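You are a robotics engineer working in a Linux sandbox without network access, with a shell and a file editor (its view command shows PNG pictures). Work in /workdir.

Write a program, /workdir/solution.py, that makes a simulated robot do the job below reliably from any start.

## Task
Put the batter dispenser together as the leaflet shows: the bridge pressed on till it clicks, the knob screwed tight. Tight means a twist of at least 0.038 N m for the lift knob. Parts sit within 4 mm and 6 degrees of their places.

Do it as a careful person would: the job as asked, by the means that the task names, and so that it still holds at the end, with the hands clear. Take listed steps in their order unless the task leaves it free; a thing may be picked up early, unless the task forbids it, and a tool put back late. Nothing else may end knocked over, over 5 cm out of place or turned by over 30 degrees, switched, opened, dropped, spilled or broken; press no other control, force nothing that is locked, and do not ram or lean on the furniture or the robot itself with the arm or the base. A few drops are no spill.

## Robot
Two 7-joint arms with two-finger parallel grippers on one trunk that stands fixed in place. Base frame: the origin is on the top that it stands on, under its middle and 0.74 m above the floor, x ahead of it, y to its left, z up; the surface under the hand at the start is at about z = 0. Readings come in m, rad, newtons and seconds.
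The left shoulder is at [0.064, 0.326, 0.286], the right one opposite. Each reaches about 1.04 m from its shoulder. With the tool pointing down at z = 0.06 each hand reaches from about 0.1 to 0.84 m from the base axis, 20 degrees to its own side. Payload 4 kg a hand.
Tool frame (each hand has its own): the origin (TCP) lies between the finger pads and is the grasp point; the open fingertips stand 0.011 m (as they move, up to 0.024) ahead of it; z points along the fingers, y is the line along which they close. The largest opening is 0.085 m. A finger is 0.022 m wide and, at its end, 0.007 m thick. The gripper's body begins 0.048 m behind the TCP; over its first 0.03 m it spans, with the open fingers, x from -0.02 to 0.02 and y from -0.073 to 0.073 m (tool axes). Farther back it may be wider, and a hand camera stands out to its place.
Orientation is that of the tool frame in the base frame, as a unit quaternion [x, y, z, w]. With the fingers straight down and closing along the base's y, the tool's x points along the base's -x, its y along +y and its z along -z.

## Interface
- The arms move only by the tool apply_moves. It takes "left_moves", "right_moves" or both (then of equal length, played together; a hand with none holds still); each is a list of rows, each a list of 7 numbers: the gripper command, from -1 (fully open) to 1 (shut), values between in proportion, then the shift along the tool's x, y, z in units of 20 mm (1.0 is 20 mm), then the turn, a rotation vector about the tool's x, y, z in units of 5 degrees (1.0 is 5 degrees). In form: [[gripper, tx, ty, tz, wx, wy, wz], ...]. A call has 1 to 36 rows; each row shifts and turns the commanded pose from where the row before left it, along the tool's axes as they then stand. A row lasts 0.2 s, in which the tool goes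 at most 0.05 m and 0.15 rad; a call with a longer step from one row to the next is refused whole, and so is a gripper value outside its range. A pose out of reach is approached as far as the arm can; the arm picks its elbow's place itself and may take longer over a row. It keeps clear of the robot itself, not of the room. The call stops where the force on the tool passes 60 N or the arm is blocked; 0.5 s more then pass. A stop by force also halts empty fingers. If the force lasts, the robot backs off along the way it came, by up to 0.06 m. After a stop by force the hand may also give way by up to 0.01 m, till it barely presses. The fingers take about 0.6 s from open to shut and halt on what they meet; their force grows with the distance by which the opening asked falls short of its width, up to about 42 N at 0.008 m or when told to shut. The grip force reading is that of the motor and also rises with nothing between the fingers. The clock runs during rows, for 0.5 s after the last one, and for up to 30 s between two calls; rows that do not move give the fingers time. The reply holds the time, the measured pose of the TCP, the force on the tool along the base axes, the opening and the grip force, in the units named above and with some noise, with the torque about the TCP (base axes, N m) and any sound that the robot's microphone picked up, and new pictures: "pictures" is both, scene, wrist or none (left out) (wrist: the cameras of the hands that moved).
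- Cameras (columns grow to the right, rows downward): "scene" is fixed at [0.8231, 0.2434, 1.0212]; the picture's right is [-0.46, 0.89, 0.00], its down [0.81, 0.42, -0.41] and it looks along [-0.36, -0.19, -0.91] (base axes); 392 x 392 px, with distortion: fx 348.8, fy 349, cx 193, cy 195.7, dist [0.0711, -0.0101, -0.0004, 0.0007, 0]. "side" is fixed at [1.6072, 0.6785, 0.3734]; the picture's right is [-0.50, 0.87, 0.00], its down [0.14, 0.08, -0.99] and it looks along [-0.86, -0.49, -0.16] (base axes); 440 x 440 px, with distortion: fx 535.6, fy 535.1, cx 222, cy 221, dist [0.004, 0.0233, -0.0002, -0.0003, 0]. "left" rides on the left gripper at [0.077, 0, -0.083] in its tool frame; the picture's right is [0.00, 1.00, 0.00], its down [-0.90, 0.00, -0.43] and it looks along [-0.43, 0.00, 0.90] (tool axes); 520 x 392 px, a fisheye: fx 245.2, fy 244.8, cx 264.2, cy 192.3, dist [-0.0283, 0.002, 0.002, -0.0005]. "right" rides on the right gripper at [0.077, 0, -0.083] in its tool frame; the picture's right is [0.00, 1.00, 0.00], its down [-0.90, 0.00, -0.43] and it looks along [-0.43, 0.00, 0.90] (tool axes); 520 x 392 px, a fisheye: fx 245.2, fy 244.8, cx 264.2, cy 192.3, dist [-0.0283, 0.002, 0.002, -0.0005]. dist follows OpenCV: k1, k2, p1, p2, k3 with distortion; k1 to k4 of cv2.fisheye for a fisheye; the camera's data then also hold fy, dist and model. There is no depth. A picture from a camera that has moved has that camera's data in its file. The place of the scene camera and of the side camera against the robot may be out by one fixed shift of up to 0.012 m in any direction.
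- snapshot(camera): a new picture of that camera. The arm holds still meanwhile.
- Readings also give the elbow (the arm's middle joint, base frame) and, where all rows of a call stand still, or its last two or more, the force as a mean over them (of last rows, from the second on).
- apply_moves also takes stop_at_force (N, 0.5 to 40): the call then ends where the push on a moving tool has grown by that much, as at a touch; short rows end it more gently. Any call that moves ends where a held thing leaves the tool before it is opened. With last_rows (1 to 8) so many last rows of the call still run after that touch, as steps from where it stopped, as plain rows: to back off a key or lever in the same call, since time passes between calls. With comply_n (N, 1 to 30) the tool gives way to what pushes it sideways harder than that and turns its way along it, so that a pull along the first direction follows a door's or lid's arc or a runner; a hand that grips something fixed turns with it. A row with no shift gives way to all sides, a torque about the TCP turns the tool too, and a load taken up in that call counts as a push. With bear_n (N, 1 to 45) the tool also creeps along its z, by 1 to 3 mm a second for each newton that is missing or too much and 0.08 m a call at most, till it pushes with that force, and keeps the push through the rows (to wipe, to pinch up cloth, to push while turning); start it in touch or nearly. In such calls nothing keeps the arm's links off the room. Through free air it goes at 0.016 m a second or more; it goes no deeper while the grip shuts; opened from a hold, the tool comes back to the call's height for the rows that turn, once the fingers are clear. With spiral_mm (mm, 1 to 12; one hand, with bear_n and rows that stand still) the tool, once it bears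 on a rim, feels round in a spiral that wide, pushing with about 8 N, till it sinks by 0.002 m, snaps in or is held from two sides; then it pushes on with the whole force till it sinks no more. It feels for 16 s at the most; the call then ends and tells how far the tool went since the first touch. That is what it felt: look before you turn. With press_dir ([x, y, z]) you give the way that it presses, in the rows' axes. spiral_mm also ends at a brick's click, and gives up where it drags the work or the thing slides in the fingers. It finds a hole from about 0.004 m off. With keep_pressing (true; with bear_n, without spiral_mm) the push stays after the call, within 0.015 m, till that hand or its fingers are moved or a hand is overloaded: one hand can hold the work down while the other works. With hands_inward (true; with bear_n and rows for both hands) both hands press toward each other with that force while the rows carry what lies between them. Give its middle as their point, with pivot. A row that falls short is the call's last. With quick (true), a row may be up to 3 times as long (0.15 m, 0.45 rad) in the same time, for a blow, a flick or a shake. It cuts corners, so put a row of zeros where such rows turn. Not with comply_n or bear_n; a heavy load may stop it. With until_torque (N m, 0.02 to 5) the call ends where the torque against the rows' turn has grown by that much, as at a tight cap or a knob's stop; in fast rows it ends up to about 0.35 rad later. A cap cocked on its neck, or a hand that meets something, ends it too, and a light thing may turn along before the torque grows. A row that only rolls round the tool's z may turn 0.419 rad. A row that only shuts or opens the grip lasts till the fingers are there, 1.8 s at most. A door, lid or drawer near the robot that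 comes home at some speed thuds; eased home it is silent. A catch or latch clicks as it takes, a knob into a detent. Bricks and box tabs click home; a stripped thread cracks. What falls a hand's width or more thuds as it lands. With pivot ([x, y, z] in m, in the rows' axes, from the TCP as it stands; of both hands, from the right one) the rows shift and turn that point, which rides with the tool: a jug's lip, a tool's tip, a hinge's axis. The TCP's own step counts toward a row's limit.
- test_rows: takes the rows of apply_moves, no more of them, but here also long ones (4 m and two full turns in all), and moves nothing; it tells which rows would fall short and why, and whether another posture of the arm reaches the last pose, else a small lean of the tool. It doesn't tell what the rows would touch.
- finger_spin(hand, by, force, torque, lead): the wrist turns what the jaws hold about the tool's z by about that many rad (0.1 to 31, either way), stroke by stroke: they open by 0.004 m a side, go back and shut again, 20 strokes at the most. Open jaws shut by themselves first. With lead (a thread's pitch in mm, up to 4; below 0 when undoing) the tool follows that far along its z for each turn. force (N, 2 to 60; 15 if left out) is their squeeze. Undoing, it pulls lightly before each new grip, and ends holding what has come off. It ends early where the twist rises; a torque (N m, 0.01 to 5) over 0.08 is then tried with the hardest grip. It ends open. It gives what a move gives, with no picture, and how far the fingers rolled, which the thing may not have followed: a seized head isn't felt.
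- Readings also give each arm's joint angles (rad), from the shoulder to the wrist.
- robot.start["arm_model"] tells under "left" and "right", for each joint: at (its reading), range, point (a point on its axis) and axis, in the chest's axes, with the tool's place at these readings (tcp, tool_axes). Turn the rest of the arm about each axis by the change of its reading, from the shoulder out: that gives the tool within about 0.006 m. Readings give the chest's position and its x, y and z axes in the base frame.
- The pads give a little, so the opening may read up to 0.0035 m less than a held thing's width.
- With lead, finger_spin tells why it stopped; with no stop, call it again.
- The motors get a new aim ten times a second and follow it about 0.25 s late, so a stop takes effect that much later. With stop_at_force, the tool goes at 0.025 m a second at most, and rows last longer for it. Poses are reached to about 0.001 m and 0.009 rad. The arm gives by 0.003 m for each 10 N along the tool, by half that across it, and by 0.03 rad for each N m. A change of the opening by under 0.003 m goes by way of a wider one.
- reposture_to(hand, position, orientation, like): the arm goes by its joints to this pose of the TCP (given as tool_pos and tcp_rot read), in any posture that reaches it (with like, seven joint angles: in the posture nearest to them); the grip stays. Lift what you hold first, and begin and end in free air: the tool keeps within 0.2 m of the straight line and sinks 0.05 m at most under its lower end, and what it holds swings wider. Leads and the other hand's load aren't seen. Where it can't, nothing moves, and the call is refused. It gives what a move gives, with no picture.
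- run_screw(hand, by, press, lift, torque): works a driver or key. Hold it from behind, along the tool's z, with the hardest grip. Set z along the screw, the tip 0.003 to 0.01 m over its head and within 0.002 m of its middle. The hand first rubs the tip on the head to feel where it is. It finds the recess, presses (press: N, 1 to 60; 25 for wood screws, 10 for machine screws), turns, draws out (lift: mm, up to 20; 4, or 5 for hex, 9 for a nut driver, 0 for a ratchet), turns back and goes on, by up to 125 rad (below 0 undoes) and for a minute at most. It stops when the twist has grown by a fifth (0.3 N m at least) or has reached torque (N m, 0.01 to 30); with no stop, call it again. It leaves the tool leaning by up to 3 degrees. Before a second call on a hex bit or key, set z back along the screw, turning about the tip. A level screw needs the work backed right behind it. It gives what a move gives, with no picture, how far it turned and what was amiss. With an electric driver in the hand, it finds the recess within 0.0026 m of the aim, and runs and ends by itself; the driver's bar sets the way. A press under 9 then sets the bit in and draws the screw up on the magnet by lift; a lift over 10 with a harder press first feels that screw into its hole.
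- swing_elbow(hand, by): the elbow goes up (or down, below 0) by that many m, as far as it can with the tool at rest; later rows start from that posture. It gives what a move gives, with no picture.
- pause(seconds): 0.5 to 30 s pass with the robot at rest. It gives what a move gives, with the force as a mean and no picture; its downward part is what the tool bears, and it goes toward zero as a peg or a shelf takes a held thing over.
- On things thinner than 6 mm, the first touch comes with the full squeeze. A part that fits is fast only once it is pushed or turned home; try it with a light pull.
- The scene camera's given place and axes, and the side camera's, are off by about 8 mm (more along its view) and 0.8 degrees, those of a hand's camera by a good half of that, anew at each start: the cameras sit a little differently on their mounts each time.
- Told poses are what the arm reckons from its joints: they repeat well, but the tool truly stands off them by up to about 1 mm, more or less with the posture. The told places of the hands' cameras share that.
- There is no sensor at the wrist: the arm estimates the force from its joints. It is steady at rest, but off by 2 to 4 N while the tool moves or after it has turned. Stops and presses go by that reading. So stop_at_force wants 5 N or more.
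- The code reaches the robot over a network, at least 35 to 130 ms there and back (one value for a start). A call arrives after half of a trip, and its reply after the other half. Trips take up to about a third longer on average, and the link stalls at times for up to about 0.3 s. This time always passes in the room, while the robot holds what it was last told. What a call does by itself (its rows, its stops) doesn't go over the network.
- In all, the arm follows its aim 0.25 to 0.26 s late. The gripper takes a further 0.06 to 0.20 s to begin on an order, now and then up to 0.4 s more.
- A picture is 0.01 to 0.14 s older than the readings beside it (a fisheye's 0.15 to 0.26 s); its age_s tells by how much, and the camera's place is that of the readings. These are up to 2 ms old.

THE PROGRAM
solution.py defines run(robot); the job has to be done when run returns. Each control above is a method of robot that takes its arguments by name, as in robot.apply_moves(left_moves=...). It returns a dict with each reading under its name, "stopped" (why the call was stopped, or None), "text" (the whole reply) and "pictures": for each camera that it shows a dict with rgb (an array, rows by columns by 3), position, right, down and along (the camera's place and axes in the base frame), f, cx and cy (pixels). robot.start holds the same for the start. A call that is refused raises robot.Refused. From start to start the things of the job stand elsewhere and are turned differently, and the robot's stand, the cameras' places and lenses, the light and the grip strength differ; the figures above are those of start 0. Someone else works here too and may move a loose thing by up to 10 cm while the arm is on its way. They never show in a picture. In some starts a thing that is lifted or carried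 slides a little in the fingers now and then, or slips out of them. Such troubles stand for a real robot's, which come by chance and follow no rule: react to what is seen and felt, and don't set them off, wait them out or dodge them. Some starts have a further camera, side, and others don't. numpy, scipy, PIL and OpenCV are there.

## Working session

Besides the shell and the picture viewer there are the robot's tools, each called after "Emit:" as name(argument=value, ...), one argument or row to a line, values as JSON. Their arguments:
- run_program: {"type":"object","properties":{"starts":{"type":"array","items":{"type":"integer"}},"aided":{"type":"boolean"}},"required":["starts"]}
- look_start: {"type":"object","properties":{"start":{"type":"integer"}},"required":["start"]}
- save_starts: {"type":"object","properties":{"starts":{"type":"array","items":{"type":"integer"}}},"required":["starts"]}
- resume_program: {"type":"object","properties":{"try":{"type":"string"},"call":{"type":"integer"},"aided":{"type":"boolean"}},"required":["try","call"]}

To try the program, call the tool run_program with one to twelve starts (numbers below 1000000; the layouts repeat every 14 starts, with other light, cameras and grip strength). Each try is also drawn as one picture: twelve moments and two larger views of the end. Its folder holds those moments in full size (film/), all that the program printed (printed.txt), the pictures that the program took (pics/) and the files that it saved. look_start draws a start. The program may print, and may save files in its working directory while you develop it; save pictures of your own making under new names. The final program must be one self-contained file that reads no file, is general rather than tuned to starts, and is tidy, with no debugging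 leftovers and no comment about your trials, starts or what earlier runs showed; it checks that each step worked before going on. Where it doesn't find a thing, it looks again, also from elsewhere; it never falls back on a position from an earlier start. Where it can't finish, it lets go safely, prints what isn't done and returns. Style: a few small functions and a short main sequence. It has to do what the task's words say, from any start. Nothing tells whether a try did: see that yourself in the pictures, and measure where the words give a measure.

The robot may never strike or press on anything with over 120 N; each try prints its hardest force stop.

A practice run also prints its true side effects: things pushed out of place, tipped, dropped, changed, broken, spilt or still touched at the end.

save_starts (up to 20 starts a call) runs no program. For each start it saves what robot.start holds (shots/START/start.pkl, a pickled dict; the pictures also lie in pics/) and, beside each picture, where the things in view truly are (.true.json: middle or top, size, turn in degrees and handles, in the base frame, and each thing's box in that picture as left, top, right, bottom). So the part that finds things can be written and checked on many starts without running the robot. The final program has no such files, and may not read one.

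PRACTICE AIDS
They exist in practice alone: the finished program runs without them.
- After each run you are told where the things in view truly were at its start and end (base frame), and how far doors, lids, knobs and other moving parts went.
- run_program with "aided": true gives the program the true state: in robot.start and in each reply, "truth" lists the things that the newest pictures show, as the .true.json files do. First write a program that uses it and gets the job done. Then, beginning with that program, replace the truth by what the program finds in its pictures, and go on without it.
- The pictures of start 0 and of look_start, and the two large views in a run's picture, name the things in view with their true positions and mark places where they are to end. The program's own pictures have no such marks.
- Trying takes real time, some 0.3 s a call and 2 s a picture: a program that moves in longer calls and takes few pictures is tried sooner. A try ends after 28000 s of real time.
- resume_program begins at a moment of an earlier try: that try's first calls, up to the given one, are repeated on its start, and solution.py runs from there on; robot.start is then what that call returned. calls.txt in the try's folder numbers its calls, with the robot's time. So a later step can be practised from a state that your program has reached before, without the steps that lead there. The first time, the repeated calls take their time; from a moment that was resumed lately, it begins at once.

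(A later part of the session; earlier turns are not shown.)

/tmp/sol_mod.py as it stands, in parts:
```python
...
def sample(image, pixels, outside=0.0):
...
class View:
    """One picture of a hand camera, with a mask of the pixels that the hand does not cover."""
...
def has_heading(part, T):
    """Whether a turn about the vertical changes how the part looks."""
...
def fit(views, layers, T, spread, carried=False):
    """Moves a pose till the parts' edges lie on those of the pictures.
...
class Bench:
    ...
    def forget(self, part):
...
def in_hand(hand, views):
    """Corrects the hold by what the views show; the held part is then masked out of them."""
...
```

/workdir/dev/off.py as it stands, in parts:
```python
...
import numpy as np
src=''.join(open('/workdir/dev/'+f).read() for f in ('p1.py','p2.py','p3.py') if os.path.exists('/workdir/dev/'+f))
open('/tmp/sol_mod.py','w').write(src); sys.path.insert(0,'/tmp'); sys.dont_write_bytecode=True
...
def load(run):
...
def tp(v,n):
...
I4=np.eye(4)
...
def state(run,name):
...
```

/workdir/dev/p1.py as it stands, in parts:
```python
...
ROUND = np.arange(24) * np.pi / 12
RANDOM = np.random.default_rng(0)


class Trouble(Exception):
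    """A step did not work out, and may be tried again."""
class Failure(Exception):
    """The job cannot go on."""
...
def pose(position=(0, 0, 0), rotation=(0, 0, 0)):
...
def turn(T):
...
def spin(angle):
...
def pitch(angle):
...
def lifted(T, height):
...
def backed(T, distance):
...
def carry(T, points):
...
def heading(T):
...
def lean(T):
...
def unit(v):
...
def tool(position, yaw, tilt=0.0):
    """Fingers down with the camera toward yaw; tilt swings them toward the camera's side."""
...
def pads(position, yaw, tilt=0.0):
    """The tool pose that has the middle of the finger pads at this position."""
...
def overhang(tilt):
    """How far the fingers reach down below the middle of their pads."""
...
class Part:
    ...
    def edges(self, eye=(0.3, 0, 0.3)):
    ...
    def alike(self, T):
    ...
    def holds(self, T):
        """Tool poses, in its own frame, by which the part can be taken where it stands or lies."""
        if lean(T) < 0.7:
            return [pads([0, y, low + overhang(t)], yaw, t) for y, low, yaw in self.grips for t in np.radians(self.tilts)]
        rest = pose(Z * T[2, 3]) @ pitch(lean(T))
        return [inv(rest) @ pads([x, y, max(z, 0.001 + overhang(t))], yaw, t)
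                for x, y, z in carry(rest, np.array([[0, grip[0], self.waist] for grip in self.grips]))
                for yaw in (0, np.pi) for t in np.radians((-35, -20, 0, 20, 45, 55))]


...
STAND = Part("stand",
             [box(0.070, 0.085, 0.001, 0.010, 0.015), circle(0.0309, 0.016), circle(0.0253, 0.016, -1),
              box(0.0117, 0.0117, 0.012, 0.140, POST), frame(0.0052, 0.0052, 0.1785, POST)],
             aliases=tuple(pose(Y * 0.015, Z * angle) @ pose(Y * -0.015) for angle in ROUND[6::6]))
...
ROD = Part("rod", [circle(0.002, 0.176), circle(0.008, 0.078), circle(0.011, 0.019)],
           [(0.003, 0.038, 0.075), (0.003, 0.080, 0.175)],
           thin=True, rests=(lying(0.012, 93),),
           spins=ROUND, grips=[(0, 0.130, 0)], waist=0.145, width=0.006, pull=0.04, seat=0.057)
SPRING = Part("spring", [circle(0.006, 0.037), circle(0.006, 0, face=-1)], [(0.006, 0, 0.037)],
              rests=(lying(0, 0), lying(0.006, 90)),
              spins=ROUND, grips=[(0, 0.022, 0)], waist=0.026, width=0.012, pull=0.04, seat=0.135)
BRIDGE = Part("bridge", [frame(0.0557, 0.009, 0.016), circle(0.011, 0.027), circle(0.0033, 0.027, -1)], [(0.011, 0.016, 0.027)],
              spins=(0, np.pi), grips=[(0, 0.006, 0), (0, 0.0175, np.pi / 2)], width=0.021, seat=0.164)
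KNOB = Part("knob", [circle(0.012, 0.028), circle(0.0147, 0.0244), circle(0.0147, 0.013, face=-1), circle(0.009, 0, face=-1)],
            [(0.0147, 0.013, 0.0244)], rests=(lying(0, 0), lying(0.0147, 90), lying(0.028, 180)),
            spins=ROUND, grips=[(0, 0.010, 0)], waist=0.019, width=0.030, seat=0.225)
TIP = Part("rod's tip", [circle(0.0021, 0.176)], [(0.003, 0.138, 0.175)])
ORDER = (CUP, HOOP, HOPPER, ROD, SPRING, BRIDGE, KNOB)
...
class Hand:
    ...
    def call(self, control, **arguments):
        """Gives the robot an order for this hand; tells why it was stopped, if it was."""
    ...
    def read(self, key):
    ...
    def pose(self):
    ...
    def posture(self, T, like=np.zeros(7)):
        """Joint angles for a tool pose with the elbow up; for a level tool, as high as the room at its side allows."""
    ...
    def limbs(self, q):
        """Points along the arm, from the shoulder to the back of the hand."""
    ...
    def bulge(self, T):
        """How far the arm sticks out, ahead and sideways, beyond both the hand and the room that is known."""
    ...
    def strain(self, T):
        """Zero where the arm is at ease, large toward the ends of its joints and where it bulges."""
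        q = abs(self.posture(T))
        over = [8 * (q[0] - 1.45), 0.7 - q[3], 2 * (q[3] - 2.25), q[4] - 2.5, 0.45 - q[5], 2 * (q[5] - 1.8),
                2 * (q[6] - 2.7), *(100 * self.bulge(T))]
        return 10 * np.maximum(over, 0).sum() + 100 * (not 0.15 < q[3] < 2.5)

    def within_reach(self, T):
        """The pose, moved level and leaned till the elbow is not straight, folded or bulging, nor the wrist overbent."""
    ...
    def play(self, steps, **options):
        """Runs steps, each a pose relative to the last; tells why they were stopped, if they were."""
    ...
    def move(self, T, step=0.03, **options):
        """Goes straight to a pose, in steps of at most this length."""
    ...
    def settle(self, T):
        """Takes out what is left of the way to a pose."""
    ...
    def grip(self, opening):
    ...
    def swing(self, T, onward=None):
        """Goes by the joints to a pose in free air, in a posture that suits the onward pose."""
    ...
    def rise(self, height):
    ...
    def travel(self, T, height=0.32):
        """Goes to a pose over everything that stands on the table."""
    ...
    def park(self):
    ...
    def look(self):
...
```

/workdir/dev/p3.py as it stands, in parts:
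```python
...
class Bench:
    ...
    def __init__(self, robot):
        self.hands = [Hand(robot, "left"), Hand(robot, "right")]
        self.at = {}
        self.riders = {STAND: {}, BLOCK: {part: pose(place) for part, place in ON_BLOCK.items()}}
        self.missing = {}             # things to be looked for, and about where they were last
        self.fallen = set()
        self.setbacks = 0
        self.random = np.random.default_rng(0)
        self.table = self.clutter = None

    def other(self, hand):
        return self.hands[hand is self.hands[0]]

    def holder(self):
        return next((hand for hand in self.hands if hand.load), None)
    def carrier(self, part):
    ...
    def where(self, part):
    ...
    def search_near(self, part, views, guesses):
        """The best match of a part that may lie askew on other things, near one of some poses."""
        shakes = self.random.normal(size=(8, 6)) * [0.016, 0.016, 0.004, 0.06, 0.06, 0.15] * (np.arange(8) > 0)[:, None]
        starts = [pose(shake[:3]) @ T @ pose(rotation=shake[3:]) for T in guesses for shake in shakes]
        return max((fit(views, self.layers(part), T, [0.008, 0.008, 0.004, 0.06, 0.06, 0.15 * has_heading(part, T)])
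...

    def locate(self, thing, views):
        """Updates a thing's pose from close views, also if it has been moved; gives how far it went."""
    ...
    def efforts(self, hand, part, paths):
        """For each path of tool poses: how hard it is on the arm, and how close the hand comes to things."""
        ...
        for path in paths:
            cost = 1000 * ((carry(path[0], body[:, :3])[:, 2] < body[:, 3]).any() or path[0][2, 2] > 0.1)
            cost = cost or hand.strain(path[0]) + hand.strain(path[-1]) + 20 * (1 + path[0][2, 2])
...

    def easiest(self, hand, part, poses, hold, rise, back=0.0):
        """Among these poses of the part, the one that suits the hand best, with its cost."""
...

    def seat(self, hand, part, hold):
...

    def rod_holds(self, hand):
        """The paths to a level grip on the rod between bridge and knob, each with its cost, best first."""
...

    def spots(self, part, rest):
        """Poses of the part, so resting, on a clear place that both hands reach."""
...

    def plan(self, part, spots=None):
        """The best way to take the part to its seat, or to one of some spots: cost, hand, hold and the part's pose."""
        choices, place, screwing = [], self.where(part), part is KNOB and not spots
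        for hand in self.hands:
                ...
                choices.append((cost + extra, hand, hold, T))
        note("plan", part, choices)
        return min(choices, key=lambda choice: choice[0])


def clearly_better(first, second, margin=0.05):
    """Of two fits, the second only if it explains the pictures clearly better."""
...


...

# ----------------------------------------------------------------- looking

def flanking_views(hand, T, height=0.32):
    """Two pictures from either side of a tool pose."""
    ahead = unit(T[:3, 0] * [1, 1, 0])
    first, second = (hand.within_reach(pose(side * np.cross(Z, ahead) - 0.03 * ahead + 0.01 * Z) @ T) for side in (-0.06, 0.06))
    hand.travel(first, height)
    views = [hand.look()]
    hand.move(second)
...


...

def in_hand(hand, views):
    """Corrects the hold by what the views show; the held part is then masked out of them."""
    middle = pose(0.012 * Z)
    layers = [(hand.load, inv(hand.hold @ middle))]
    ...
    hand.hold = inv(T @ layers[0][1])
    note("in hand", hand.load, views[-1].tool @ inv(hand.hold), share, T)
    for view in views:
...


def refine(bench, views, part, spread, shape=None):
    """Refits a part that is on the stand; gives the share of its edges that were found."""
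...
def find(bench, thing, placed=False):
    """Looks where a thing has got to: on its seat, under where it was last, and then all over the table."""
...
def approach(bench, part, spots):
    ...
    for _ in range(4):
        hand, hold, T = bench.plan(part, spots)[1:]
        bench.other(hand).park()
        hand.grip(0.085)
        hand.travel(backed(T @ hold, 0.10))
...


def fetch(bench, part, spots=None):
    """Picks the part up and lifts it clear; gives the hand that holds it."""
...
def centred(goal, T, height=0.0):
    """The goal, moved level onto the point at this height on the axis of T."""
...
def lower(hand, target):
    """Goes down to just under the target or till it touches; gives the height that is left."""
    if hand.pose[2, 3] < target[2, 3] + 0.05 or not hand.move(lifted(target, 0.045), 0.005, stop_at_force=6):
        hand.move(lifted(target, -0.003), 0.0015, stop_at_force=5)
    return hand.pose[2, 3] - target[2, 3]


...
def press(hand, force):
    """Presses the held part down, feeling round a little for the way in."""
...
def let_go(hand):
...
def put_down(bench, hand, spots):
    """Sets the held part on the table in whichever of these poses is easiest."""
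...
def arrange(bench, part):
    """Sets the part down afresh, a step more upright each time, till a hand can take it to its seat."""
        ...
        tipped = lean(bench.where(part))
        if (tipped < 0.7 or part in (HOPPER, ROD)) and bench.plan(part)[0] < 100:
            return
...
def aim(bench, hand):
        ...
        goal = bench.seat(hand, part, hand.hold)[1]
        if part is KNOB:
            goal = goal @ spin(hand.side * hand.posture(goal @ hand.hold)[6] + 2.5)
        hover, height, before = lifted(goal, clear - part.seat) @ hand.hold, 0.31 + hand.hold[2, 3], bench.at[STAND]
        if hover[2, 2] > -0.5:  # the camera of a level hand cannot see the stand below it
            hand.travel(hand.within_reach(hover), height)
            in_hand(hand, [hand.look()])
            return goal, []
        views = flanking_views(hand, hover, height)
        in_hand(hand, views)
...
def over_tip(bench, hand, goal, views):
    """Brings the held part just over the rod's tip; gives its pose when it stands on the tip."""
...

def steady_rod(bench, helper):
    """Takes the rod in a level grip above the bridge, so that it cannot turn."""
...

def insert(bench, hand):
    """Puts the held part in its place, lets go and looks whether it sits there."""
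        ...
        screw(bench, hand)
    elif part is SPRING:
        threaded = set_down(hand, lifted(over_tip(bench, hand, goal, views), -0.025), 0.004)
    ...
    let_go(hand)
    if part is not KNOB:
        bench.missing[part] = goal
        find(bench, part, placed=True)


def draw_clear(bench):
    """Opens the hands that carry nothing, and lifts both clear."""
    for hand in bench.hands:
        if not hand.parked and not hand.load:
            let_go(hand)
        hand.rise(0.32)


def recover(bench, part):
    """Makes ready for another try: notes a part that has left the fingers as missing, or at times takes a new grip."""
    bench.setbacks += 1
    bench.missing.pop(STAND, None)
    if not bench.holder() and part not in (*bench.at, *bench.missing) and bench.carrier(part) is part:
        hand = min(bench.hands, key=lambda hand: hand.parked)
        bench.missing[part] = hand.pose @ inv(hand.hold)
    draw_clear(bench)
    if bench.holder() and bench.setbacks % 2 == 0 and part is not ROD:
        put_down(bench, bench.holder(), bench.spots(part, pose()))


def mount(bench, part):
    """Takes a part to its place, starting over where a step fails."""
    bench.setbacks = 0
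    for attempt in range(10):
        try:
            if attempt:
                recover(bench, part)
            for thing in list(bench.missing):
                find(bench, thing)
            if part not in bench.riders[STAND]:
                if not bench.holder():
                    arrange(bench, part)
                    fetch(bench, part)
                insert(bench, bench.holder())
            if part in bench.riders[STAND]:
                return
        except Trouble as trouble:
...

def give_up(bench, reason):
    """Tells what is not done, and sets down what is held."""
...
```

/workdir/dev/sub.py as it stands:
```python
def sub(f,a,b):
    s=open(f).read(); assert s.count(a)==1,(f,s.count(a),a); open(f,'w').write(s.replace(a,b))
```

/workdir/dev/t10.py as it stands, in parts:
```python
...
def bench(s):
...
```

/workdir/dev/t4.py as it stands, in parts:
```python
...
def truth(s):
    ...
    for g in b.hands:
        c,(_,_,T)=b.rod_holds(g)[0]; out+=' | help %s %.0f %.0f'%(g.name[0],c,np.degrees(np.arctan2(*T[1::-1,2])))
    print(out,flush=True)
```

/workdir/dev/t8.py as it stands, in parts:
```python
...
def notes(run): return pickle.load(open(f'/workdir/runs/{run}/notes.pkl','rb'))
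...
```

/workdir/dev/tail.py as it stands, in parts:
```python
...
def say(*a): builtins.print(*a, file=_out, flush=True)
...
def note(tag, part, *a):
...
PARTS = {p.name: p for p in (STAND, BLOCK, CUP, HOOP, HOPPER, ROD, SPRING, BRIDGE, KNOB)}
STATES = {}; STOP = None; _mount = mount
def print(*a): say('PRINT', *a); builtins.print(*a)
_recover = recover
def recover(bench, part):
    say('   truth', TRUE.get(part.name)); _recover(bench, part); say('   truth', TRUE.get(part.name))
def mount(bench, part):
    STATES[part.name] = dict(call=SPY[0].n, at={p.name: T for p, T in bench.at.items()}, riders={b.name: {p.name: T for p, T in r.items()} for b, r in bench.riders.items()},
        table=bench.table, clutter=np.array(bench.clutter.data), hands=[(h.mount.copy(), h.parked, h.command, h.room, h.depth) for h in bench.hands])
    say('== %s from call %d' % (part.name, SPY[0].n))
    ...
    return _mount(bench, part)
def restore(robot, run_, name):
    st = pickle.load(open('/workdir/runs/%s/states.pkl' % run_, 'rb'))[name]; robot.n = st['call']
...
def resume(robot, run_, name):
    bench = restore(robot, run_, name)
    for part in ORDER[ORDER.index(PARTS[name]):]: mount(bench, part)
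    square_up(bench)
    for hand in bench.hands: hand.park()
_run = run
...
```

```bash
cd /workdir/dev; cat > /tmp/e2.py <<'E'
import sys; sys.path.insert(0,'/workdir/dev')
from sub import sub
def cut(f,a,b,new):
    s=open(f).read(); i=s.index(a); j=s.index(b,i); open(f,'w').write(s[:i]+new+s[j:])
# ---- p1
sub('p1.py','''        rest = pose(Z * T[2, 3]) @ pitch(lean(T))
        return [inv(rest) @ pads([x, y, max(z, 0.001 + overhang(t))], yaw, t)''','''        rest = pitch(lean(T))
        floor = max(carry(rest, self.edges()[:, 0])[:, 2].min(), -T[2, 3])
        return [inv(rest) @ pads([x, y, max(z, floor + 0.001 + overhang(t))], yaw, t)''')
sub('p1.py','width=0.030, seat=0.225)','width=0.030, seat=0.231)')
sub('p1.py','+ 100 * (not 0.15 < q[3] < 2.5)','+ HOPELESS * (not 0.15 < q[3] < 2.5)')
sub('p1.py','''RANDOM = np.random.default_rng(0)
''','''RANDOM = np.random.default_rng(0)
AWKWARD, HOPELESS = 100, 300  # costs of a grip that is to be avoided, and of one that is never tried
''')
# ---- p3
sub('p3.py','''        self.hands = [Hand(robot, "left"), Hand(robot, "right")]
''','''        self.hands = left, right = Hand(robot, "left"), Hand(robot, "right")
        left.other, right.other = right, left
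''')
sub('p3.py','''        self.random = np.random.default_rng(0)
''','')
sub('p3.py','''    def other(self, hand):
        return self.hands[hand is self.hands[0]]

''','')
cut('p3.py','            cost = 1000 * ((carry','    def easiest','''            cost = HOPELESS * ((carry(path[0], body[:, :3])[:, 2] < body[:, 3]).any() or path[0][2, 2] > 0.1)
            cost = cost or hand.strain(path[0]) + hand.strain(path[-1]) + 20 * (1 + path[0][2, 2])
            for T in path if cost < HOPELESS else ():
                for tree, weight in ((known, 3), (self.clutter, 0.5)):
                    gaps = tree.query(carry(T, body[:, :3]), distance_upper_bound=0.1)[0] - body[:, 3]
                    cost += weight * (np.clip(1 - gaps / margin, 0, 2) ** 3).sum()
            costs.append(cost)
        return np.array(costs) + RANDOM.uniform(0, 4 * self.setbacks, len(costs))

''')
cut('p3.py','    def rod_holds','    def spots','''    def rod_hold(self, hand):
        """The best path to a level grip on the rod between bridge and knob, with its cost."""
        x, y = self.where(ROD)[:2, 3]
        poses = [pads([x, y, 0.207], yaw, np.pi / 2) for yaw in ROUND]
        paths = [[lifted(backed(T, 0.10), 0.06), backed(T, 0.06), T] for T in poses]
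        other_arm = cKDTree(hand.other.limbs(hand.other.posture(tool([x, y, 0.25], 0))))
        gaps = np.array([other_arm.query(np.concatenate([hand.limbs(hand.posture(T)) for T in path]))[0].min() for path in paths])
        costs = self.efforts(hand, ROD, paths) + 2000 * np.maximum(0.16 - gaps, 0)
        return costs.min(), paths[costs.argmin()]

''')
cut('p3.py','        choices, place, screwing','        note("plan"','''        choices, place = [], self.where(part)
        for hand in self.hands:
            for hold in part.holds(place):
                cost, T = self.easiest(hand, part, part.alike(place), hold, part.pull, 0.08)
                if cost < HOPELESS:
                    cost += (self.easiest(hand, part, spots, hold, 0.08) if spots else self.seat(hand, part, hold))[0]
                choices.append((cost + hand.parked, hand, hold, T))
''')
cut('p3.py','def flanking_views','def in_hand','''def look_round(hand, T, offsets=FLANKS, height=0.32):
    """Pictures from places ahead of and beside a tool pose, as far as the known room allows."""
    ahead, views = unit(T[:3, 0] * [1, 1, 0]), []
    sides = sorted(hand.side * np.array([hand.room - 0.03, 0.03 - hand.other.room]))
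    low, high = np.minimum([0.1, sides[0], 0], T[:3, 3]), np.maximum([hand.depth - 0.05, sides[1], 1], T[:3, 3])
    for forward, side in offsets:
        place = np.clip(T[:3, 3] + forward * ahead + side * np.cross(Z, ahead) + 0.01 * Z, low, high)
        U = hand.within_reach(pose(place, turn(T)))
        if views:
            hand.move(U, stop_at_force=12) if False else hand.move(U)
        else:
            hand.travel(U, height)
        views.append(hand.look())
    return views


def overhead_views(bench, T, offsets=FLANKS):
    """Pictures from above a place, by an empty hand that reaches it."""
    hand = min(bench.hands, key=lambda hand: norm(T[:2, 3] - hand.shoulder[:2]) + 0.25 * hand.parked)
    hand.other.park()
    hand.rise(0.32)
    hand.grip(0.085)
    azimuth = np.arctan2(*(T[:3, 3] - hand.shoulder)[1::-1])
    return look_round(hand, tool([*T[:2, 3], 0.31], azimuth + 0.3 * RANDOM.normal() * bool(bench.setbacks)), offsets)


'''.replace("hand.move(U, stop_at_force=12) if False else hand.move(U)","hand.move(U)"))
sub('p3.py','''# ----------------------------------------------------------------- looking

''','''# ----------------------------------------------------------------- looking

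FLANKS = ((-0.03, -0.06), (-0.03, 0.06))
CORNERS = ((-0.14, -0.10), (-0.14, 0.10), (0.03, 0.12), (0.03, -0.12))


''')
sub('p3.py','''        if part is KNOB:
            goal = goal @ spin(hand.side * hand.posture(goal @ hand.hold)[6] + 2.5)
''','')
sub('p3.py','views = flanking_views(hand, hover, height)','views = look_round(hand, hover, height=height)')
sub('p3.py','''        hand, hold, T = bench.plan(part, spots)[1:]
        bench.other(hand).park()
''','''        cost, hand, hold, T = bench.plan(part, spots)
        if cost > HOPELESS:
            bench.missing[thing] = bench.at[thing]
            break
        hand.other.park()
''')
sub('p3.py','bench.plan(part)[0] < 100','bench.plan(part)[0] < AWKWARD')
sub('p3.py','hand.move(lifted(target, -0.003), 0.0015, stop_at_force=5)','hand.move(lifted(target, -0.003), 0.0015, stop_at_force=7)')
sub('p3.py','lifted(target, 0.045), 0.005, stop_at_force=6)','lifted(target, 0.045), 0.005, stop_at_force=7)')
cut('p3.py','def steady_rod','def insert','')
cut('p3.py','    if part is KNOB:\n        lower(','    elif part is SPRING','''    if part is KNOB:
        lower(hand, centred(goal, over_tip(bench, hand, goal, views)) @ hand.hold)
        note("on tip", KNOB, hand)
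        press(hand, 9)
''')
cut('p3.py','    if part is not KNOB:\n        bench.missing','def give_up','''    bench.missing[part] = goal
    find(bench, part, placed=True)


def mount(bench, part):
    """Takes a part to its place, from wherever it is now."""
    if part not in bench.riders[STAND] and not bench.holder():
        arrange(bench, part)
        fetch(bench, part)
    if bench.holder():
        insert(bench, bench.holder())
    if part not in bench.riders[STAND]:
        raise Trouble(f"the {part.name} does not sit in its place")


# ---------------------------------------------------------------- screwing

def steady_rod(bench, helper):
    """Takes the rod in a level grip above the bridge, so that it cannot turn."""
    helper.other.park()
    helper.rise(0.32)
    helper.grip(0.05)
    far, near, T = bench.rod_hold(helper)[1]
    helper.swing(far)
    helper.move(near, stop_at_force=10)
    refine(bench, [helper.look()], BRIDGE, [0.001, 0.001, 0.0005, 0, 0, 0.01])
    T = centred(T @ pose(0.012 * Z), bench.where(BRIDGE), 0.027) @ pose(-0.012 * Z)
    helper.grip(0.03)
    helper.move(T, 0.005, stop_at_force=8)
    helper.settle(T)
    width = helper.grip(0)
    note("gripped", ROD, helper)
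    if abs(width - ROD.width) > 0.003:
        raise Trouble("the second hand missed the rod")


def reach_knob(bench, hand, T):
    """Brings the open hand from above to this pose round the knob, centred on it."""
    hand.grip(0.06)
    hand.travel(lifted(T, 0.04), 0.42)
    if refine(bench, [hand.look()], KNOB, [0.002, 0.002, 0.0005]) < 0.5:
        raise Trouble("the knob was not seen on the rod")
    T = centred(T, bench.where(KNOB), KNOB.waist)
    if hand.move(T, 0.005, stop_at_force=8):
        raise Trouble("the hand did not get round the knob")
    hand.settle(T)


def spin_until(hand, torque, angle):
    """Screws on by at most this angle; tells whether the twist rose to the torque."""
    hand.call("finger_spin", hand=hand.name, by=angle, force=15, torque=torque, lead=1.0)
    note("spun", KNOB, hand)
    return "twist" in hand.reply["text"]


def tighten(hand):
    """Runs the knob down and makes it tight, with the rod pressed into its seat so that it does not turn along."""
    helper = hand.other
    if any(spin_until(hand, 0.03, 20) for _ in range(6)):
        for force in (5, 8, 10):
            helper.play([pose()] * 8, bear_n=force, press_dir=(-helper.pose[2, :3]).tolist(), keep_pressing=True)
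            if spin_until(hand, 0.06, 0.5):
                return
    raise Failure("the knob did not get tight")


def screw(bench):
    """Screws the knob, which sits on the rod's tip, tight while the other hand holds the rod."""
    upright = pose(bench.where(KNOB)[:3, 3])
    hold, choices = KNOB.holds(upright)[0], []
    for hand in bench.hands:
        cost, T = bench.easiest(hand, KNOB, KNOB.alike(upright), hold, 0.08)
        choices.append((cost + bench.rod_hold(hand.other)[0], hand, T @ hold))
    note("plan", KNOB, choices)
    _, hand, T = min(choices, key=lambda choice: choice[0])
    try:
        steady_rod(bench, hand.other)
        reach_knob(bench, hand, T)
        tighten(hand)
    finally:
        leave_rod(hand.other)
        hand.other.park()


def leave_rod(helper):
    """Withdraws the other hand upward, and then the level one from under the knob."""
    if not helper.other.parked:
        let_go(helper.other)
        helper.other.rise(0.42)
        helper.other.park()
    if helper.pose[2, 3] < 0.3:
        helper.grip(0.03)
        helper.move(backed(helper.pose, 0.06))
        helper.move(lifted(backed(helper.pose, 0.04), 0.06))


def square_up(bench):
    """Turns the bridge, and the hopper with it, square with the stand again if the screwing has turned them."""
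    for _ in range(4):
        views = overhead_views(bench, bench.at[STAND])
        refine(bench, views, BRIDGE, [0.001, 0.001, 0.0005, 0, 0, 0.05])
        bench.locate(STAND, views)
        refine(bench, views, BRIDGE, [0.001, 0.001, 0.0005, 0, 0, 0.05])
        skew = (heading(bench.riders[STAND][BRIDGE]) + np.pi / 2) % np.pi - np.pi / 2
        say("skew", np.degrees(skew), TRUE.get("bridge"), TRUE.get("stand"))
        if abs(skew) < np.radians(2.5):
            return
        hold = pads([-0.038, 0, 0.0105 + overhang(0.3)], 0, 0.3)
        _, T, hand = min(((*bench.easiest(hand, BRIDGE, BRIDGE.alike(bench.where(BRIDGE)), hold, 0.1), hand)
                          for hand in bench.hands), key=lambda choice: choice[0] + choice[2].parked)
        hand.other.park()
        hand.grip(0.035)
        hand.travel(lifted(T @ hold, 0.02))
        hand.move(T @ hold, 0.005, stop_at_force=6)
        hand.grip(0.016)
        hand.move(hand.pose @ inv(hold) @ spin(-skew) @ hold, 0.001, stop_at_force=10)
        let_go(hand)
    raise Failure("the bridge does not sit square")


# ----------------------------------------------------------- the whole job

def draw_clear(bench):
    """Opens the hands that carry nothing, and lifts both clear."""
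    for hand in bench.hands:
        if not hand.parked and not hand.load:
            let_go(hand)
        hand.rise(0.32)


def recover(bench):
    """Makes ready for another try: notes a part that has left the fingers as missing, or at times takes a new grip."""
    bench.setbacks += 1
    bench.missing.pop(STAND, None)
    hand = min(bench.hands, key=lambda hand: hand.parked)
    for part in ORDER:
        if part not in (hand.load, *bench.at, *bench.missing) and bench.carrier(part) is part:
            bench.missing[part] = hand.pose @ inv(hand.hold)
    draw_clear(bench)
    if hand.load not in (None, ROD) and bench.setbacks % 2 == 0:
        put_down(bench, hand, bench.spots(hand.load, pose()))


def persevere(bench, step, *arguments):
    """Does a step, and starts it over where it fails."""
    bench.setbacks = 0
    for attempt in range(10):
        try:
            if attempt:
                recover(bench)
            for thing in list(bench.missing):
                find(bench, thing)
            return step(bench, *arguments)
        except Trouble as trouble:
            print(f"Trying again: {trouble}.")
    raise Failure("too many tries failed")


''')
sub('p3.py','''            mount(bench, part)
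        square_up(bench)
''','''            persevere(bench, mount, part)
        persevere(bench, screw)
        persevere(bench, square_up)
''')
s=open('p3.py').read().replace('self.random.','RANDOM.'); open('p3.py','w').write(s)
# ---- tail
cut('tail.py','_recover = recover','def restore','''_recover = recover; _persevere = persevere; NOW = [None]
def recover(bench):
    say('   truth', TRUE.get(NOW[0])); _recover(bench); say('   truth', TRUE.get(NOW[0]))
def persevere(bench, step, *a):
    name = NOW[0] = a[0].name if a else step.__name__
    STATES[name] = dict(call=SPY[0].n, at={p.name: T for p, T in bench.at.items()}, riders={b.name: {p.name: T for p, T in r.items()} for b, r in bench.riders.items()},
        table=bench.table, clutter=np.array(bench.clutter.data), hands=[(h.mount.copy(), h.parked, h.command, h.room, h.depth) for h in bench.hands])
    say('== %s from call %d' % (name, SPY[0].n))
    if name == STOP: raise SystemError('dev stop')
    return _persevere(bench, step, *a)
''')
sub('tail.py','''    for part in ORDER[ORDER.index(PARTS[name]):]: mount(bench, part)
    square_up(bench)
''','''    for part in ORDER[ORDER.index(PARTS[name]):] if name in PARTS else (): persevere(bench, mount, part)
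    if name != 'square_up': persevere(bench, screw)
    persevere(bench, square_up)
''')
sub('tail.py','; _mount = mount','')
sub('t4.py','''        c,(_,_,T)=b.rod_holds(g)[0]; out+=' | help %s %.0f %.0f'%(g.name[0],c,np.degrees(np.arctan2(*T[1::-1,2])))''','''        U=pose(b.where(KNOB)[:3,3]); c,(_,_,T)=b.rod_hold(g); out+=' | help %s %.0f+%.0f %.0f'%(g.name[0],c,b.easiest(g.other,KNOB,KNOB.alike(U),KNOB.holds(U)[0],.08)[0],np.degrees(np.arctan2(*T[1::-1,2])))''')
E
python /tmp/e2.py && grep -n 'bench.other\|self.other(' p3.py; ls /tmp/mounts.pkl; time python t4.py
```

```text
/tmp/mounts.pkl
 0 room 0.34 0.35 1.05 | cup l t0 0/0 | hoop l t0 0/0 | hopper l t45 6/6 | rod l t0 -0/0 | spring l t0 -0/0 | bridge r t0 -0/0 | knob l t0 -0/0 | help l 25+0 30 | help r 34+0 15
 1 room 0.66 0.43 0.66 | cup r t0 0/0 | hoop r t0 0/0 | hopper l t0 1/0 | rod l t0 0/0 | spring l t0 0/0 | bridge r t0 38/0 | knob l t0 0/0 | help l 22+0 -120 | help r 23+0 120
 2 room 0.34 0.35 1.06 | cup r t0 0/0 | hoop l t0 0/0 | hopper r t30 3/3 | rod r t0 1/0 | spring l t15 1/1 | bridge r t0 0/0 | knob l t15 1/1 | help l 52+0 -150 | help r 26+69 150
 3 room 0.34 0.35 1.06 | cup r t15 1/1 | hoop r t0 -0/0 | hopper l t30 3/3 | rod r t0 0/0 | spring l t0 0/0 | bridge l t0 0/0 | knob l t15 1/1 | help l 21+0 0 | help r 21+9 -15
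 5 room 0.65 0.44 0.66 | cup l t15 1/1 | hoop r t0 1/0 | hopper l t0 0/0 | rod l t0 0/0 | spring l t0 0/0 | bridge r t0 0/0 | knob l t0 0/0 | help l 23+0 -120 | help r 25+0 120
 7 room 0.65 0.43 0.61 | cup r t0 0/0 | hoop r t0 0/0 | hopper l t0 1/0 | rod l t0 0/0 | spring l t0 0/0 | bridge l t0 0/0 | knob l t0 0/0 | help l 24+0 -120 | help r 21+0 135
 9 room 0.55 0.54 0.56 | cup l t0 0/2 | hoop r t15 1/1 | hopper l t0 0/0 | rod l t15 3/1 | spring l t15 1/1 | bridge l t0 0/0 | knob l t15 1/1 | help l 22+0 -135 | help r 28+0 120
10 room 0.34 0.35 1.05 | cup l t15 1/1 | hoop l t0 0/0 | hopper l t45 7/6 | rod l t0 -0/0 | spring l t0 -0/0 | bridge r t0 0/0 | knob l t0 -0/0 | help l 21+0 -105 | help r 27+0 -30
11 room 0.34 0.35 1.06 | cup r t0 0/0 | hoop l t0 0/0 | hopper r t45 6/6 | rod l t0 0/0 | spring l t0 0/0 | bridge l t0 0/0 | knob l t0 0/0 | help l 22+2 30 | help r 24+0 15
12 room 0.34 0.35 1.05 | cup r t0 0/0 | hoop l t15 1/1 | hopper r t0 1/0 | rod r t0 -0/0 | spring r t0 -0/0 | bridge r t0 0/0 | knob r t0 -0/0 | help l 144+0 60 | help r 22+115 120
real	0m32.721s
user	0m32.733s
sys	0m0.124s
```

```bash
cd /workdir/dev; cat > t27.py <<'E'
from off import *
for run,name in (('027_start40','knob'),('017_start2','knob')):
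    b=state(run,name); b.forget(KNOB); b.riders[STAND][KNOB]=pose(Z*.231); x,y=b.where(ROD)[:2,3]; print(run,x,y,[(h.room,h.depth) for h in b.hands])
    for h in b.hands:
        for tilt in (90,75):
          R=[]
          for yaw in ROUND:
            T=pads([x,y,.207],yaw,np.radians(tilt)); P=[lifted(backed(T,.1),.06),backed(T,.06),T]
            R.append((b.efforts(h,ROD,[P])[0],np.degrees(yaw),h.strain(P[0]),h.strain(T),h.posture(T).round(2),h.bulge(T).round(3)))
          for r in sorted(R,key=lambda r:r[0])[:2]: print(h.name,tilt,'%.0f yaw %.0f strain %.0f %.0f'%r[:4],*r[4:])
        T=tool([x,y,.265],0); print('   screw',h.posture(T).round(2),h.bulge(T).round(3),h.strain(T))
E
python t27.py
```

```text
027_start40 0.20713899158836238 0.22372998336594685 [(0.345, np.float64(1.1250000000000013)), (np.float64(0.35499999999999976), np.float64(1.1250000000000013))]
left 90 45 yaw 90 strain 13 8 [ 1.24  1.02  0.    1.82  0.35  1.86 -3.04] [-0.918 -0.015]
left 90 45 yaw 75 strain 15 7 [ 1.42  1.    0.    1.93  0.42  1.77 -3.05] [-0.96  -0.015]
left 75 31 yaw 90 strain 10 6 [ 1.23  0.82  0.    1.88  0.33  1.73 -3.  ] [-0.918 -0.015]
left 75 32 yaw 75 strain 11 6 [ 1.41  0.79  0.    1.98  0.41  1.65 -2.99] [-0.958 -0.015]
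   screw [ 0.63 -0.26 -0.    2.22 -0.    1.19 -0.63] [-0.918  0.049] 49.44505422053153
right 90 23 yaw 120 strain 0 0 [ 0.73  0.99 -0.    1.95  1.37 -1.53 -0.19] [-0.757 -0.025]
right 90 23 yaw 135 strain 0 0 [ 0.72  1.06 -0.    1.66  1.63 -1.6  -0.43] [-0.691 -0.025]
right 75 15 yaw 150 strain 0 0 [ 0.76  1.   -0.    1.36  1.95 -1.58 -0.74] [-0.649 -0.025]
right 75 15 yaw 135 strain 0 0 [ 0.74  0.88 -0.    1.68  1.75 -1.38 -0.59] [-0.698 -0.025]
   screw [ 1.31  0.67 -0.    1.03 -0.    1.44 -1.31] [-0.918 -0.025] 0.0
017_start2 0.20847710318731358 0.14545784994803643 [(0.345, 1.0), (np.float64(0.35499999999999976), 1.0)]
left 90 42 yaw 195 strain 11 7 [ 0.22  1.03  0.    1.76 -0.51  1.88  2.97] [-0.481 -0.015]
left 90 46 yaw 180 strain 13 9 [ 0.37  1.06  0.    1.63 -0.41  1.99  2.97] [-0.47  -0.015]
left 75 27 yaw 195 strain 8 4 [ 0.23  0.84  0.    1.81 -0.48  1.74  2.91] [-0.492 -0.015]
left 75 29 yaw 210 strain 9 5 [ 0.07  0.79  0.    1.96 -0.57  1.63  2.93] [-0.523 -0.015]
   screw [ 0.89 -0.12 -0.    2.11  0.    1.15 -0.89] [-0.792  0.024] 23.743444720468297
right 90 26 yaw 150 strain 3 0 [ 0.64  1.09 -0.    1.53  1.93 -1.77 -0.49] [-0.513 -0.025]
right 90 26 yaw 135 strain 0 0 [ 0.58  1.02 -0.    1.83  1.76 -1.63 -0.29] [-0.564 -0.025]
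right 75 15 yaw 135 strain 0 0 [ 0.61  0.82 -0.    1.86  1.85 -1.41 -0.46] [-0.572 -0.025]
right 75 16 yaw 150 strain 1 0 [ 0.65  0.92 -0.    1.57  2.04 -1.59 -0.6 ] [-0.523 -0.025]
   screw [ 1.27  0.48 -0.    1.36  0.    1.3  -1.27] [-0.792 -0.025] 0.0
```

```bash
cd /workdir/dev; cat t23.py; cat > /tmp/e3.py <<'E'
import sys; sys.path.insert(0,'/workdir/dev')
from sub import sub
def cut(f,a,b,new):
    s=open(f).read(); i=s.index(a); j=s.index(b,i); open(f,'w').write(s[:i]+new+s[j:])
sub('p3.py','2000 * np.maximum(0.16 - gaps, 0)','4000 * np.maximum(0.16 - gaps, 0)')
cut('p3.py','    middle = pose(0.012 * Z)','    note("in hand"','''    middle, part = pose(0.012 * Z), hand.load
    layers = [(part, inv(hand.hold @ middle))]
    roll = 0.08 if len(part.spins) < 3 else 0.005
    steady = fit(views, layers, middle, [0.001, 0.001, 0.0003, 0.005, 0.008, 0.005], carried=True)
    depths = np.arange(0, max(0.001, part.edges()[:, 0, 2].max() - carry(hand.hold, 0.024 * Z)[2] - 0.002), 0.005)
    sunk = best_fit(fit(views, layers, inv(hand.hold) @ lifted(hand.hold, -depth) @ middle,
                        [0.001, 0.001, 0.003, 0.005, 0.008, roll], carried=True) for depth in depths)
    T, share = clearly_better(steady, sunk)
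    askew = fit(views, layers, T, [0.004, 0.001, 0.003, 0.005, 0.08, roll], carried=True)
    T, share = clearly_better((T, share), askew, 0.12)
    hand.hold = inv(T @ layers[0][1])
''')
sub('p3.py','''def clearly_better(''','''def best_fit(fits):
    return max(fits, key=lambda found: found[1])


def clearly_better(''')
E
python /tmp/e3.py; grep -h '^in hand' ../runs/027_start33/dev.txt | cut -c1-150
```

```text
from off import *
import t5,t8,t20,sol_mod
for run in ('016_start4','017_start2','018_start15','025_start23','025_start27'):
    hands,V=t5.calib(run)
    for name in 'cup hoop hopper rod spring bridge knob'.split():
        P,vs,layer,Tw=t20.held(run,hands,V,name); mid=pose(0.012*Z); h=vs[0].hand
        if run<'025' and name=='x': continue
        h.load=P; h.hold=inv(mid@layer)
        roll=0.08 if len(P.spins)<3 else .005
        out=''
        for x,z,t,r in ((0.001, 0.0003, 0.008, 0.005), (0.001, 0.004, 0.008, roll), (0.004, 0.003, 0.08, roll)):
            T,q=fit(vs,[(P,layer)],mid,[x,.001,z,.005,t,r],carried=True)
            out+=' | %.2f %s'%(q,err(vs[-1].tool@T@layer,tp(vs[-1],name),P))
        print(run,name,out)
in hand cup #109 v23 0.78 err(-0.3 -0.2 1.6) tilt 0.5/1 d [-0.8  0.7 14.4] [0.1 0.1 0. ]
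in hand cup #147 v29 0.75 err(1.1 -0.1 -0.1) tilt 0.2/0 d [ 0.4 -0.3 -3.1] [-0.1  0.2  0. ]
in hand hoop #185 v35 0.82 err(1.5 -0.2 0.9 0.2d) tilt 0.3/1 d [ 0.3 -0.5  0.3] [-0.  -0.3  0. ]
in hand hopper #288 v53 0.89 err(1.0 -0.6 5.3) tilt 5.0/5 d [0.7 1.9 1.5] [ 0.4 -5.   0. ]
in hand rod #326 v59 0.54 err(1.4 0.5 28.2) tilt 0.6/0 d [-0.6 -0.5  0. ] [ 0.  -0.5 -0. ]
in hand rod #363 v61 0.57 err(-1.3 -1.5 31.2) tilt 0.6/0 d [0.  1.2 0. ] [-0.1 -0.4 -0. ]
in hand rod #397 v63 0.61 err(-1.8 0.5 30.9) tilt 0.1/1 d [ 0.7 -0.2  0. ] [-0.  0. -0.]
in hand rod #431 v65 0.63 err(-1.1 0.5 31.5) tilt 0.3/1 d [ 0.8 -0.6  0. ] [ 0.   0.1 -0. ]
in hand rod #465 v67 0.64 err(2.5 3.3 23.1) tilt 1.0/0 d [0.9 0.2 8.3] [-0.1  0.7 -0. ]
in hand rod #499 v69 0.72 err(-2.1 -3.0 12.7) tilt 0.3/1 d [-0.  -1.  10.1] [ 0.3 -0.2 -0. ]
in hand rod #533 v71 0.78 err(-1.9 -4.1 12.1) tilt 0.9/1 d [0.4 0.4 0.1] [-0.  -0.7  0. ]
in hand rod #567 v73 0.81 err(3.6 -0.2 12.6) tilt 0.5/1 d [0.4 0.7 0.1] [-0.2 -0.8 -0. ]
in hand rod #619 v75 0.86 err(-1.8 -4.2 12.2) tilt 0.6/2 d [ 2.7 -1.2  0.2] [-0.   0.8 -0. ]
in hand rod #653 v77 0.75 err(-5.1 0.5 12.0) tilt 1.0/0 d [-0.8 -0.2  0.1] [ 0.  -0.8 -0. ]
```

```bash
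cd /workdir/dev; cat t5.py; cat t20.py | head -20; cat > t28.py <<'E'
"""in_hand on logged views, starting from the nominal hold"""
from off import *
import sol_mod
def mounts(run,hands):
    st=pickle.load(open(f'/workdir/runs/{run}/states.pkl','rb'))
    for h,s in zip(hands.values(),list(st.values())[0]['hands']): h.mount=s[0].copy()
if __name__=='__main__':
  for run in sys.argv[1:]:
    hands,V=load(run); mounts(run,hands); N=pickle.load(open(f'/workdir/runs/{run}/notes.pkl','rb')); seen=0; out=[]
    for tag,name,i,a in N:
        if tag!='in hand' or (name=='rod' and seen>1): continue
        seen+=name=='rod'
        P=PARTS[name]; vs=V[i-1:i+1]; h=vs[0].hand; h.load=P
        if V[i-1].tag!=V[i].tag: vs=vs[1:]
        h.hold=inv(a[0])@vs[-1].tool@a[2]@pose(-.012*Z)   # hold before the look
        got=[]; sol_mod.note=lambda *k:got.append(k); in_hand(h,vs); T=got[0][2]; U=tp(vs[-1],name)
        if vs[-1].truth[name].get('tilt',0)<10: out.append('%s %.2f>%.2f z%.0f>%.0f'%(name,a[1],got[0][3],1e3*(a[0]-U)[2,3],1e3*(T-U)[2,3]))
    print(run,' | '.join(out))
E
python t28.py 027_start33 027_start28 027_start31 027_start36 027_start40 025_start23
```

```text
from off import *
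def calib(run):
    hands,V=load(run)
    for h,vs in ((hands['left'],V[8:12]),(hands['right'],V[12:16])):
        S,q=fit(vs,[(STAND,I4)],tp(vs[0],'stand'),[.004,.004,0,0,0,.08]+[.004,.004]+[.008]*4); print(h.name,q,err(S,tp(vs[0],'stand')),(h.mount*1000).round(1))
    for v in V[16:]:
        keep=v.hand.reply; v.hand.reply=v.reply; w=View(v.hand,v.lens); v.clear=v.free=w.clear; v.hand.reply=keep
    return hands,V
if __name__=='__main__':
    hands,V=calib('015_start2')
    ims=[]
    for i in (28,29,30,31):
        v=V[i]; print(v.truth['hopper'])
        ims.append(overlay(v,[(HOPPER,I4)],tp(v,'hopper')@pose([0,0,0]),size=780,pad=10))
    show(ims,2)
from off import *
from off import _R
import t5,t8
def held(run,hands,V,name,k=0):
    N=[n for n in t8.notes(run) if n[0]=='in hand' and n[1]==name][k]
    i=N[2]; P=PARTS[name]; est,share,T=N[3]
    # hold before the fit
    layer=inv(T)@inv(V[i].tool)@est
    return P,V[i-1:i+1],layer,T
if __name__=='__main__':
    ims=[]
    for run,name in (('025_start27','spring'),('025_start23','bridge')):
        hands,V=t5.calib(run)
        P,vs,layer,Tw=held(run,hands,V,name); mid=pose(0.012*Z)
        Tn,qn=fit(vs,[(P,layer)],mid,[.001,.001,.0003,.005,.008,.005],carried=True)
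        print(name,qn,(Tn[:3,3]-mid[:3,3])*1000, 'true',(inv(vs[-1].tool)@tp(vs[-1],name)@inv(layer))[:3,3]*1000-[0,0,12])
        v=vs[-1]
        ims+=[t8.crop(v,carry(v.tool,Z*.025),45 if name=='spring' else 110)]+[overlay(v,[(P,layer)],v.tool@U,size=480,pad=25) for U in (Tn,Tw)]
    show(ims,3)
027_start33 cup 0.78>0.78 z2>2 | cup 0.75>0.76 z-0>-0 | hoop 0.82>0.75 z1>1 | hopper 0.89>0.87 z6>6 | rod 0.54>0.87 z28>2 | rod 0.57>0.85 z31>-1
027_start28 cup 0.80>0.77 z-0>-0 | hoop 0.95>0.96 z0>0 | hopper 0.94>0.85 z-1>-3 | rod 0.90>0.90 z-0>-0 | spring 0.98>0.93 z-4>-0 | bridge 0.79>0.80 z-1>-1 | knob 0.85>0.81 z1>1
027_start31 cup 0.64>0.66 z0>0 | hoop 0.58>0.57 z0>1 | hopper 0.85>0.85 z0>0 | rod 0.91>0.93 z0>0 | spring 0.85>0.79 z-2>-2 | bridge 0.89>0.86 z-0>-0 | knob 0.89>0.87 z0>0
027_start36 cup 0.81>0.78 z1>1 | hoop 0.89>0.86 z0>0 | hopper 0.81>0.81 z-0>-0 | rod 0.93>0.93 z1>1 | spring 0.89>0.88 z-1>-1 | bridge 0.87>0.88 z0>0 | knob 0.86>0.87 z1>1
027_start40 cup 0.85>0.81 z-0>-0 | cup 0.86>0.90 z3>3 | hoop 0.77>0.78 z1>0 | hoop 0.77>0.78 z0>-0 | hopper 0.90>0.88 z2>2 | rod 0.84>0.71 z1>1 | spring 0.87>0.88 z1>1 | bridge 0.90>0.88 z2>2 | knob 0.82>0.72 z0>0
025_start23 cup 0.72>0.74 z0>0 | hoop 0.91>0.92 z-1>-1 | hopper 0.86>0.85 z1>1 | rod 0.78>0.80 z0>0 | spring 0.84>0.91 z-3>-3 | bridge 0.63>0.85 z-1>-2 | knob 0.84>0.86 z0>0
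```

```bash
cd /workdir/dev; cat > t29.py <<'E'
"""true vs phantom shares with and without the orientation test"""
from off import *
import sol_mod,t28,collections
def slopes(k):
    def f(self,pixels,normals,offsets):
        spots=pixels[:,None]+offsets[:,None]*normals[:,None]; n=.5*normals[:,None]; t=n[...,::-1]*[1,-1]
        across,along=(norm(sample(self.image,spots+s)-sample(self.image,spots-s),axis=2) for s in (n,t))
        return np.maximum(across-k*along,0)/self.grain
    return f
R=collections.defaultdict(list); rng=np.random.default_rng(1)
for run in sys.argv[1:]:
    hands,V=load(run); t28.mounts(run,hands); N=pickle.load(open(f'/workdir/runs/{run}/notes.pkl','rb')); done=collections.Counter()
    for tag,name,i,a in N:
        if tag not in('seat','far','locate') or name in('stand','block') or done[tag,name]>=1: continue
        t=V[i].truth[name]
        if t.get('tilt',0)>3: continue
        done[tag,name]+=1; P=PARTS[name]; vs=V[i:i+1] if tag=='locate' else V[i-1:i+1]; U=tp(V[i],name)
        starts=[pose([*rng.uniform(-.1,.1,2),0])@pose(U[:3,3]*[1,1,0])@spin(rng.uniform(0,7))@P.rests[j%len(P.rests)] for j in range(14)]
        for k in (0,1,1.5):
            View.slopes=slopes(k)
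            T,q=fit(vs,[(P,I4)],U,[.002,.002,.002,.012,.012,.02*has_heading(P,U)])
            F=[fit(vs,[(P,I4)],S,[.008,.008,.004,.06,.06,.15*has_heading(P,S)]) for S in starts]
            ph=max([f[1] for f in F if norm((f[0]-U)[:2,3])>.03] or [0])
            R[name,len(vs),k].append((q,ph,1e3*norm((T-U)[:2,3])))
for key in sorted(R):
    a=np.array(R[key]); print(key,'true',np.sort(a[:,0]).round(2),'phantom',np.sort(a[:,1])[::-1][:3].round(2),'err %.1f'%a[:,2].mean())
E
time python t29.py 027_start33 027_start28 027_start31 027_start34 027_start40
```

```text
('bridge', 1, 0) true [0.88 0.9  0.93] phantom [0.33 0.27 0.25] err 1.0
('bridge', 1, 1) true [0.86 0.9  0.93] phantom [0.26 0.19 0.12] err 1.0
('bridge', 1, 1.5) true [0.85 0.89 0.92] phantom [0.22 0.19 0.1 ] err 1.0
('bridge', 2, 0) true [0.8  0.82 0.83] phantom [0.54 0.48 0.45] err 0.5
('bridge', 2, 1) true [0.78 0.78 0.8 ] phantom [0.36 0.34 0.32] err 0.5
('bridge', 2, 1.5) true [0.76 0.77 0.78] phantom [0.32 0.32 0.29] err 0.5
('cup', 1, 0) true [0.83 0.91 0.92 0.96 0.96] phantom [0.53 0.39 0.35] err 1.2
('cup', 1, 1) true [0.79 0.9  0.93 0.94 0.96] phantom [0.29 0.28 0.27] err 1.2
('cup', 1, 1.5) true [0.77 0.9  0.9  0.93 0.96] phantom [0.26 0.25 0.2 ] err 1.2
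('cup', 2, 0) true [0.54 0.7  0.79 0.88 0.92 0.94 0.94 0.95] phantom [0.73 0.6  0.51] err 1.7
('cup', 2, 1) true [0.58 0.72 0.81 0.87 0.89 0.91 0.91 0.93] phantom [0.76 0.51 0.45] err 1.8
('cup', 2, 1.5) true [0.59 0.73 0.79 0.84 0.89 0.91 0.91 0.92] phantom [0.74 0.37 0.35] err 1.9
('hoop', 1, 0) true [0.88 0.91 0.94 0.97] phantom [0.26 0.25 0.24] err 1.0
('hoop', 1, 1) true [0.86 0.91 0.95 0.96] phantom [0.19 0.17 0.16] err 1.0
('hoop', 1, 1.5) true [0.85 0.89 0.92 0.95] phantom [0.17 0.15 0.15] err 1.0
('hoop', 2, 0) true [0.82 0.85 0.88 0.95] phantom [0.43 0.36 0.36] err 0.9
('hoop', 2, 1) true [0.79 0.84 0.85 0.94] phantom [0.27 0.25 0.24] err 0.9
('hoop', 2, 1.5) true [0.76 0.82 0.83 0.92] phantom [0.25 0.24 0.21] err 0.9
('hopper', 1, 0) true [0.87 0.88 0.89 0.96] phantom [0.52 0.47 0.38] err 0.8
('hopper', 1, 1) true [0.86 0.87 0.91 0.96] phantom [0.42 0.37 0.32] err 0.7
('hopper', 1, 1.5) true [0.86 0.87 0.93 0.96] phantom [0.37 0.28 0.23] err 0.7
('hopper', 2, 0) true [0.86 0.86 0.91 0.93] phantom [0.51 0.39 0.38] err 0.6
('hopper', 2, 1) true [0.85 0.86 0.9  0.91] phantom [0.46 0.31 0.28] err 0.7
('hopper', 2, 1.5) true [0.83 0.86 0.9  0.91] phantom [0.45 0.25 0.24] err 0.5
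('knob', 1, 0) true [0.71] phantom [0.12] err 0.8
('knob', 1, 1) true [0.76] phantom [0.06] err 0.8
('knob', 1, 1.5) true [0.76] phantom [0.04] err 0.8
('knob', 2, 0) true [0.89] phantom [0.23] err 0.2
('knob', 2, 1) true [0.9] phantom [0.06] err 0.3
('knob', 2, 1.5) true [0.9] phantom [0.05] err 0.3
('rod', 2, 0) true [0.61 0.74 0.82] phantom [0.56 0.49 0.44] err 0.6
('rod', 2, 1) true [0.44 0.59 0.65] phantom [0.38 0.38 0.26] err 0.5
('rod', 2, 1.5) true [0.4  0.54 0.61] phantom [0.35 0.33 0.23] err 0.6
('spring', 2, 0) true [0.81 0.83 0.91] phantom [0.76 0.66 0.66] err 1.3
('spring', 2, 1) true [0.55 0.6  0.84] phantom [0.7  0.68 0.45] err 1.2
('spring', 2, 1.5) true [0.42 0.52 0.76] phantom [0.65 0.62 0.42] err 1.3
real	0m40.720s
user	1m11.189s
sys	0m1.004s
```

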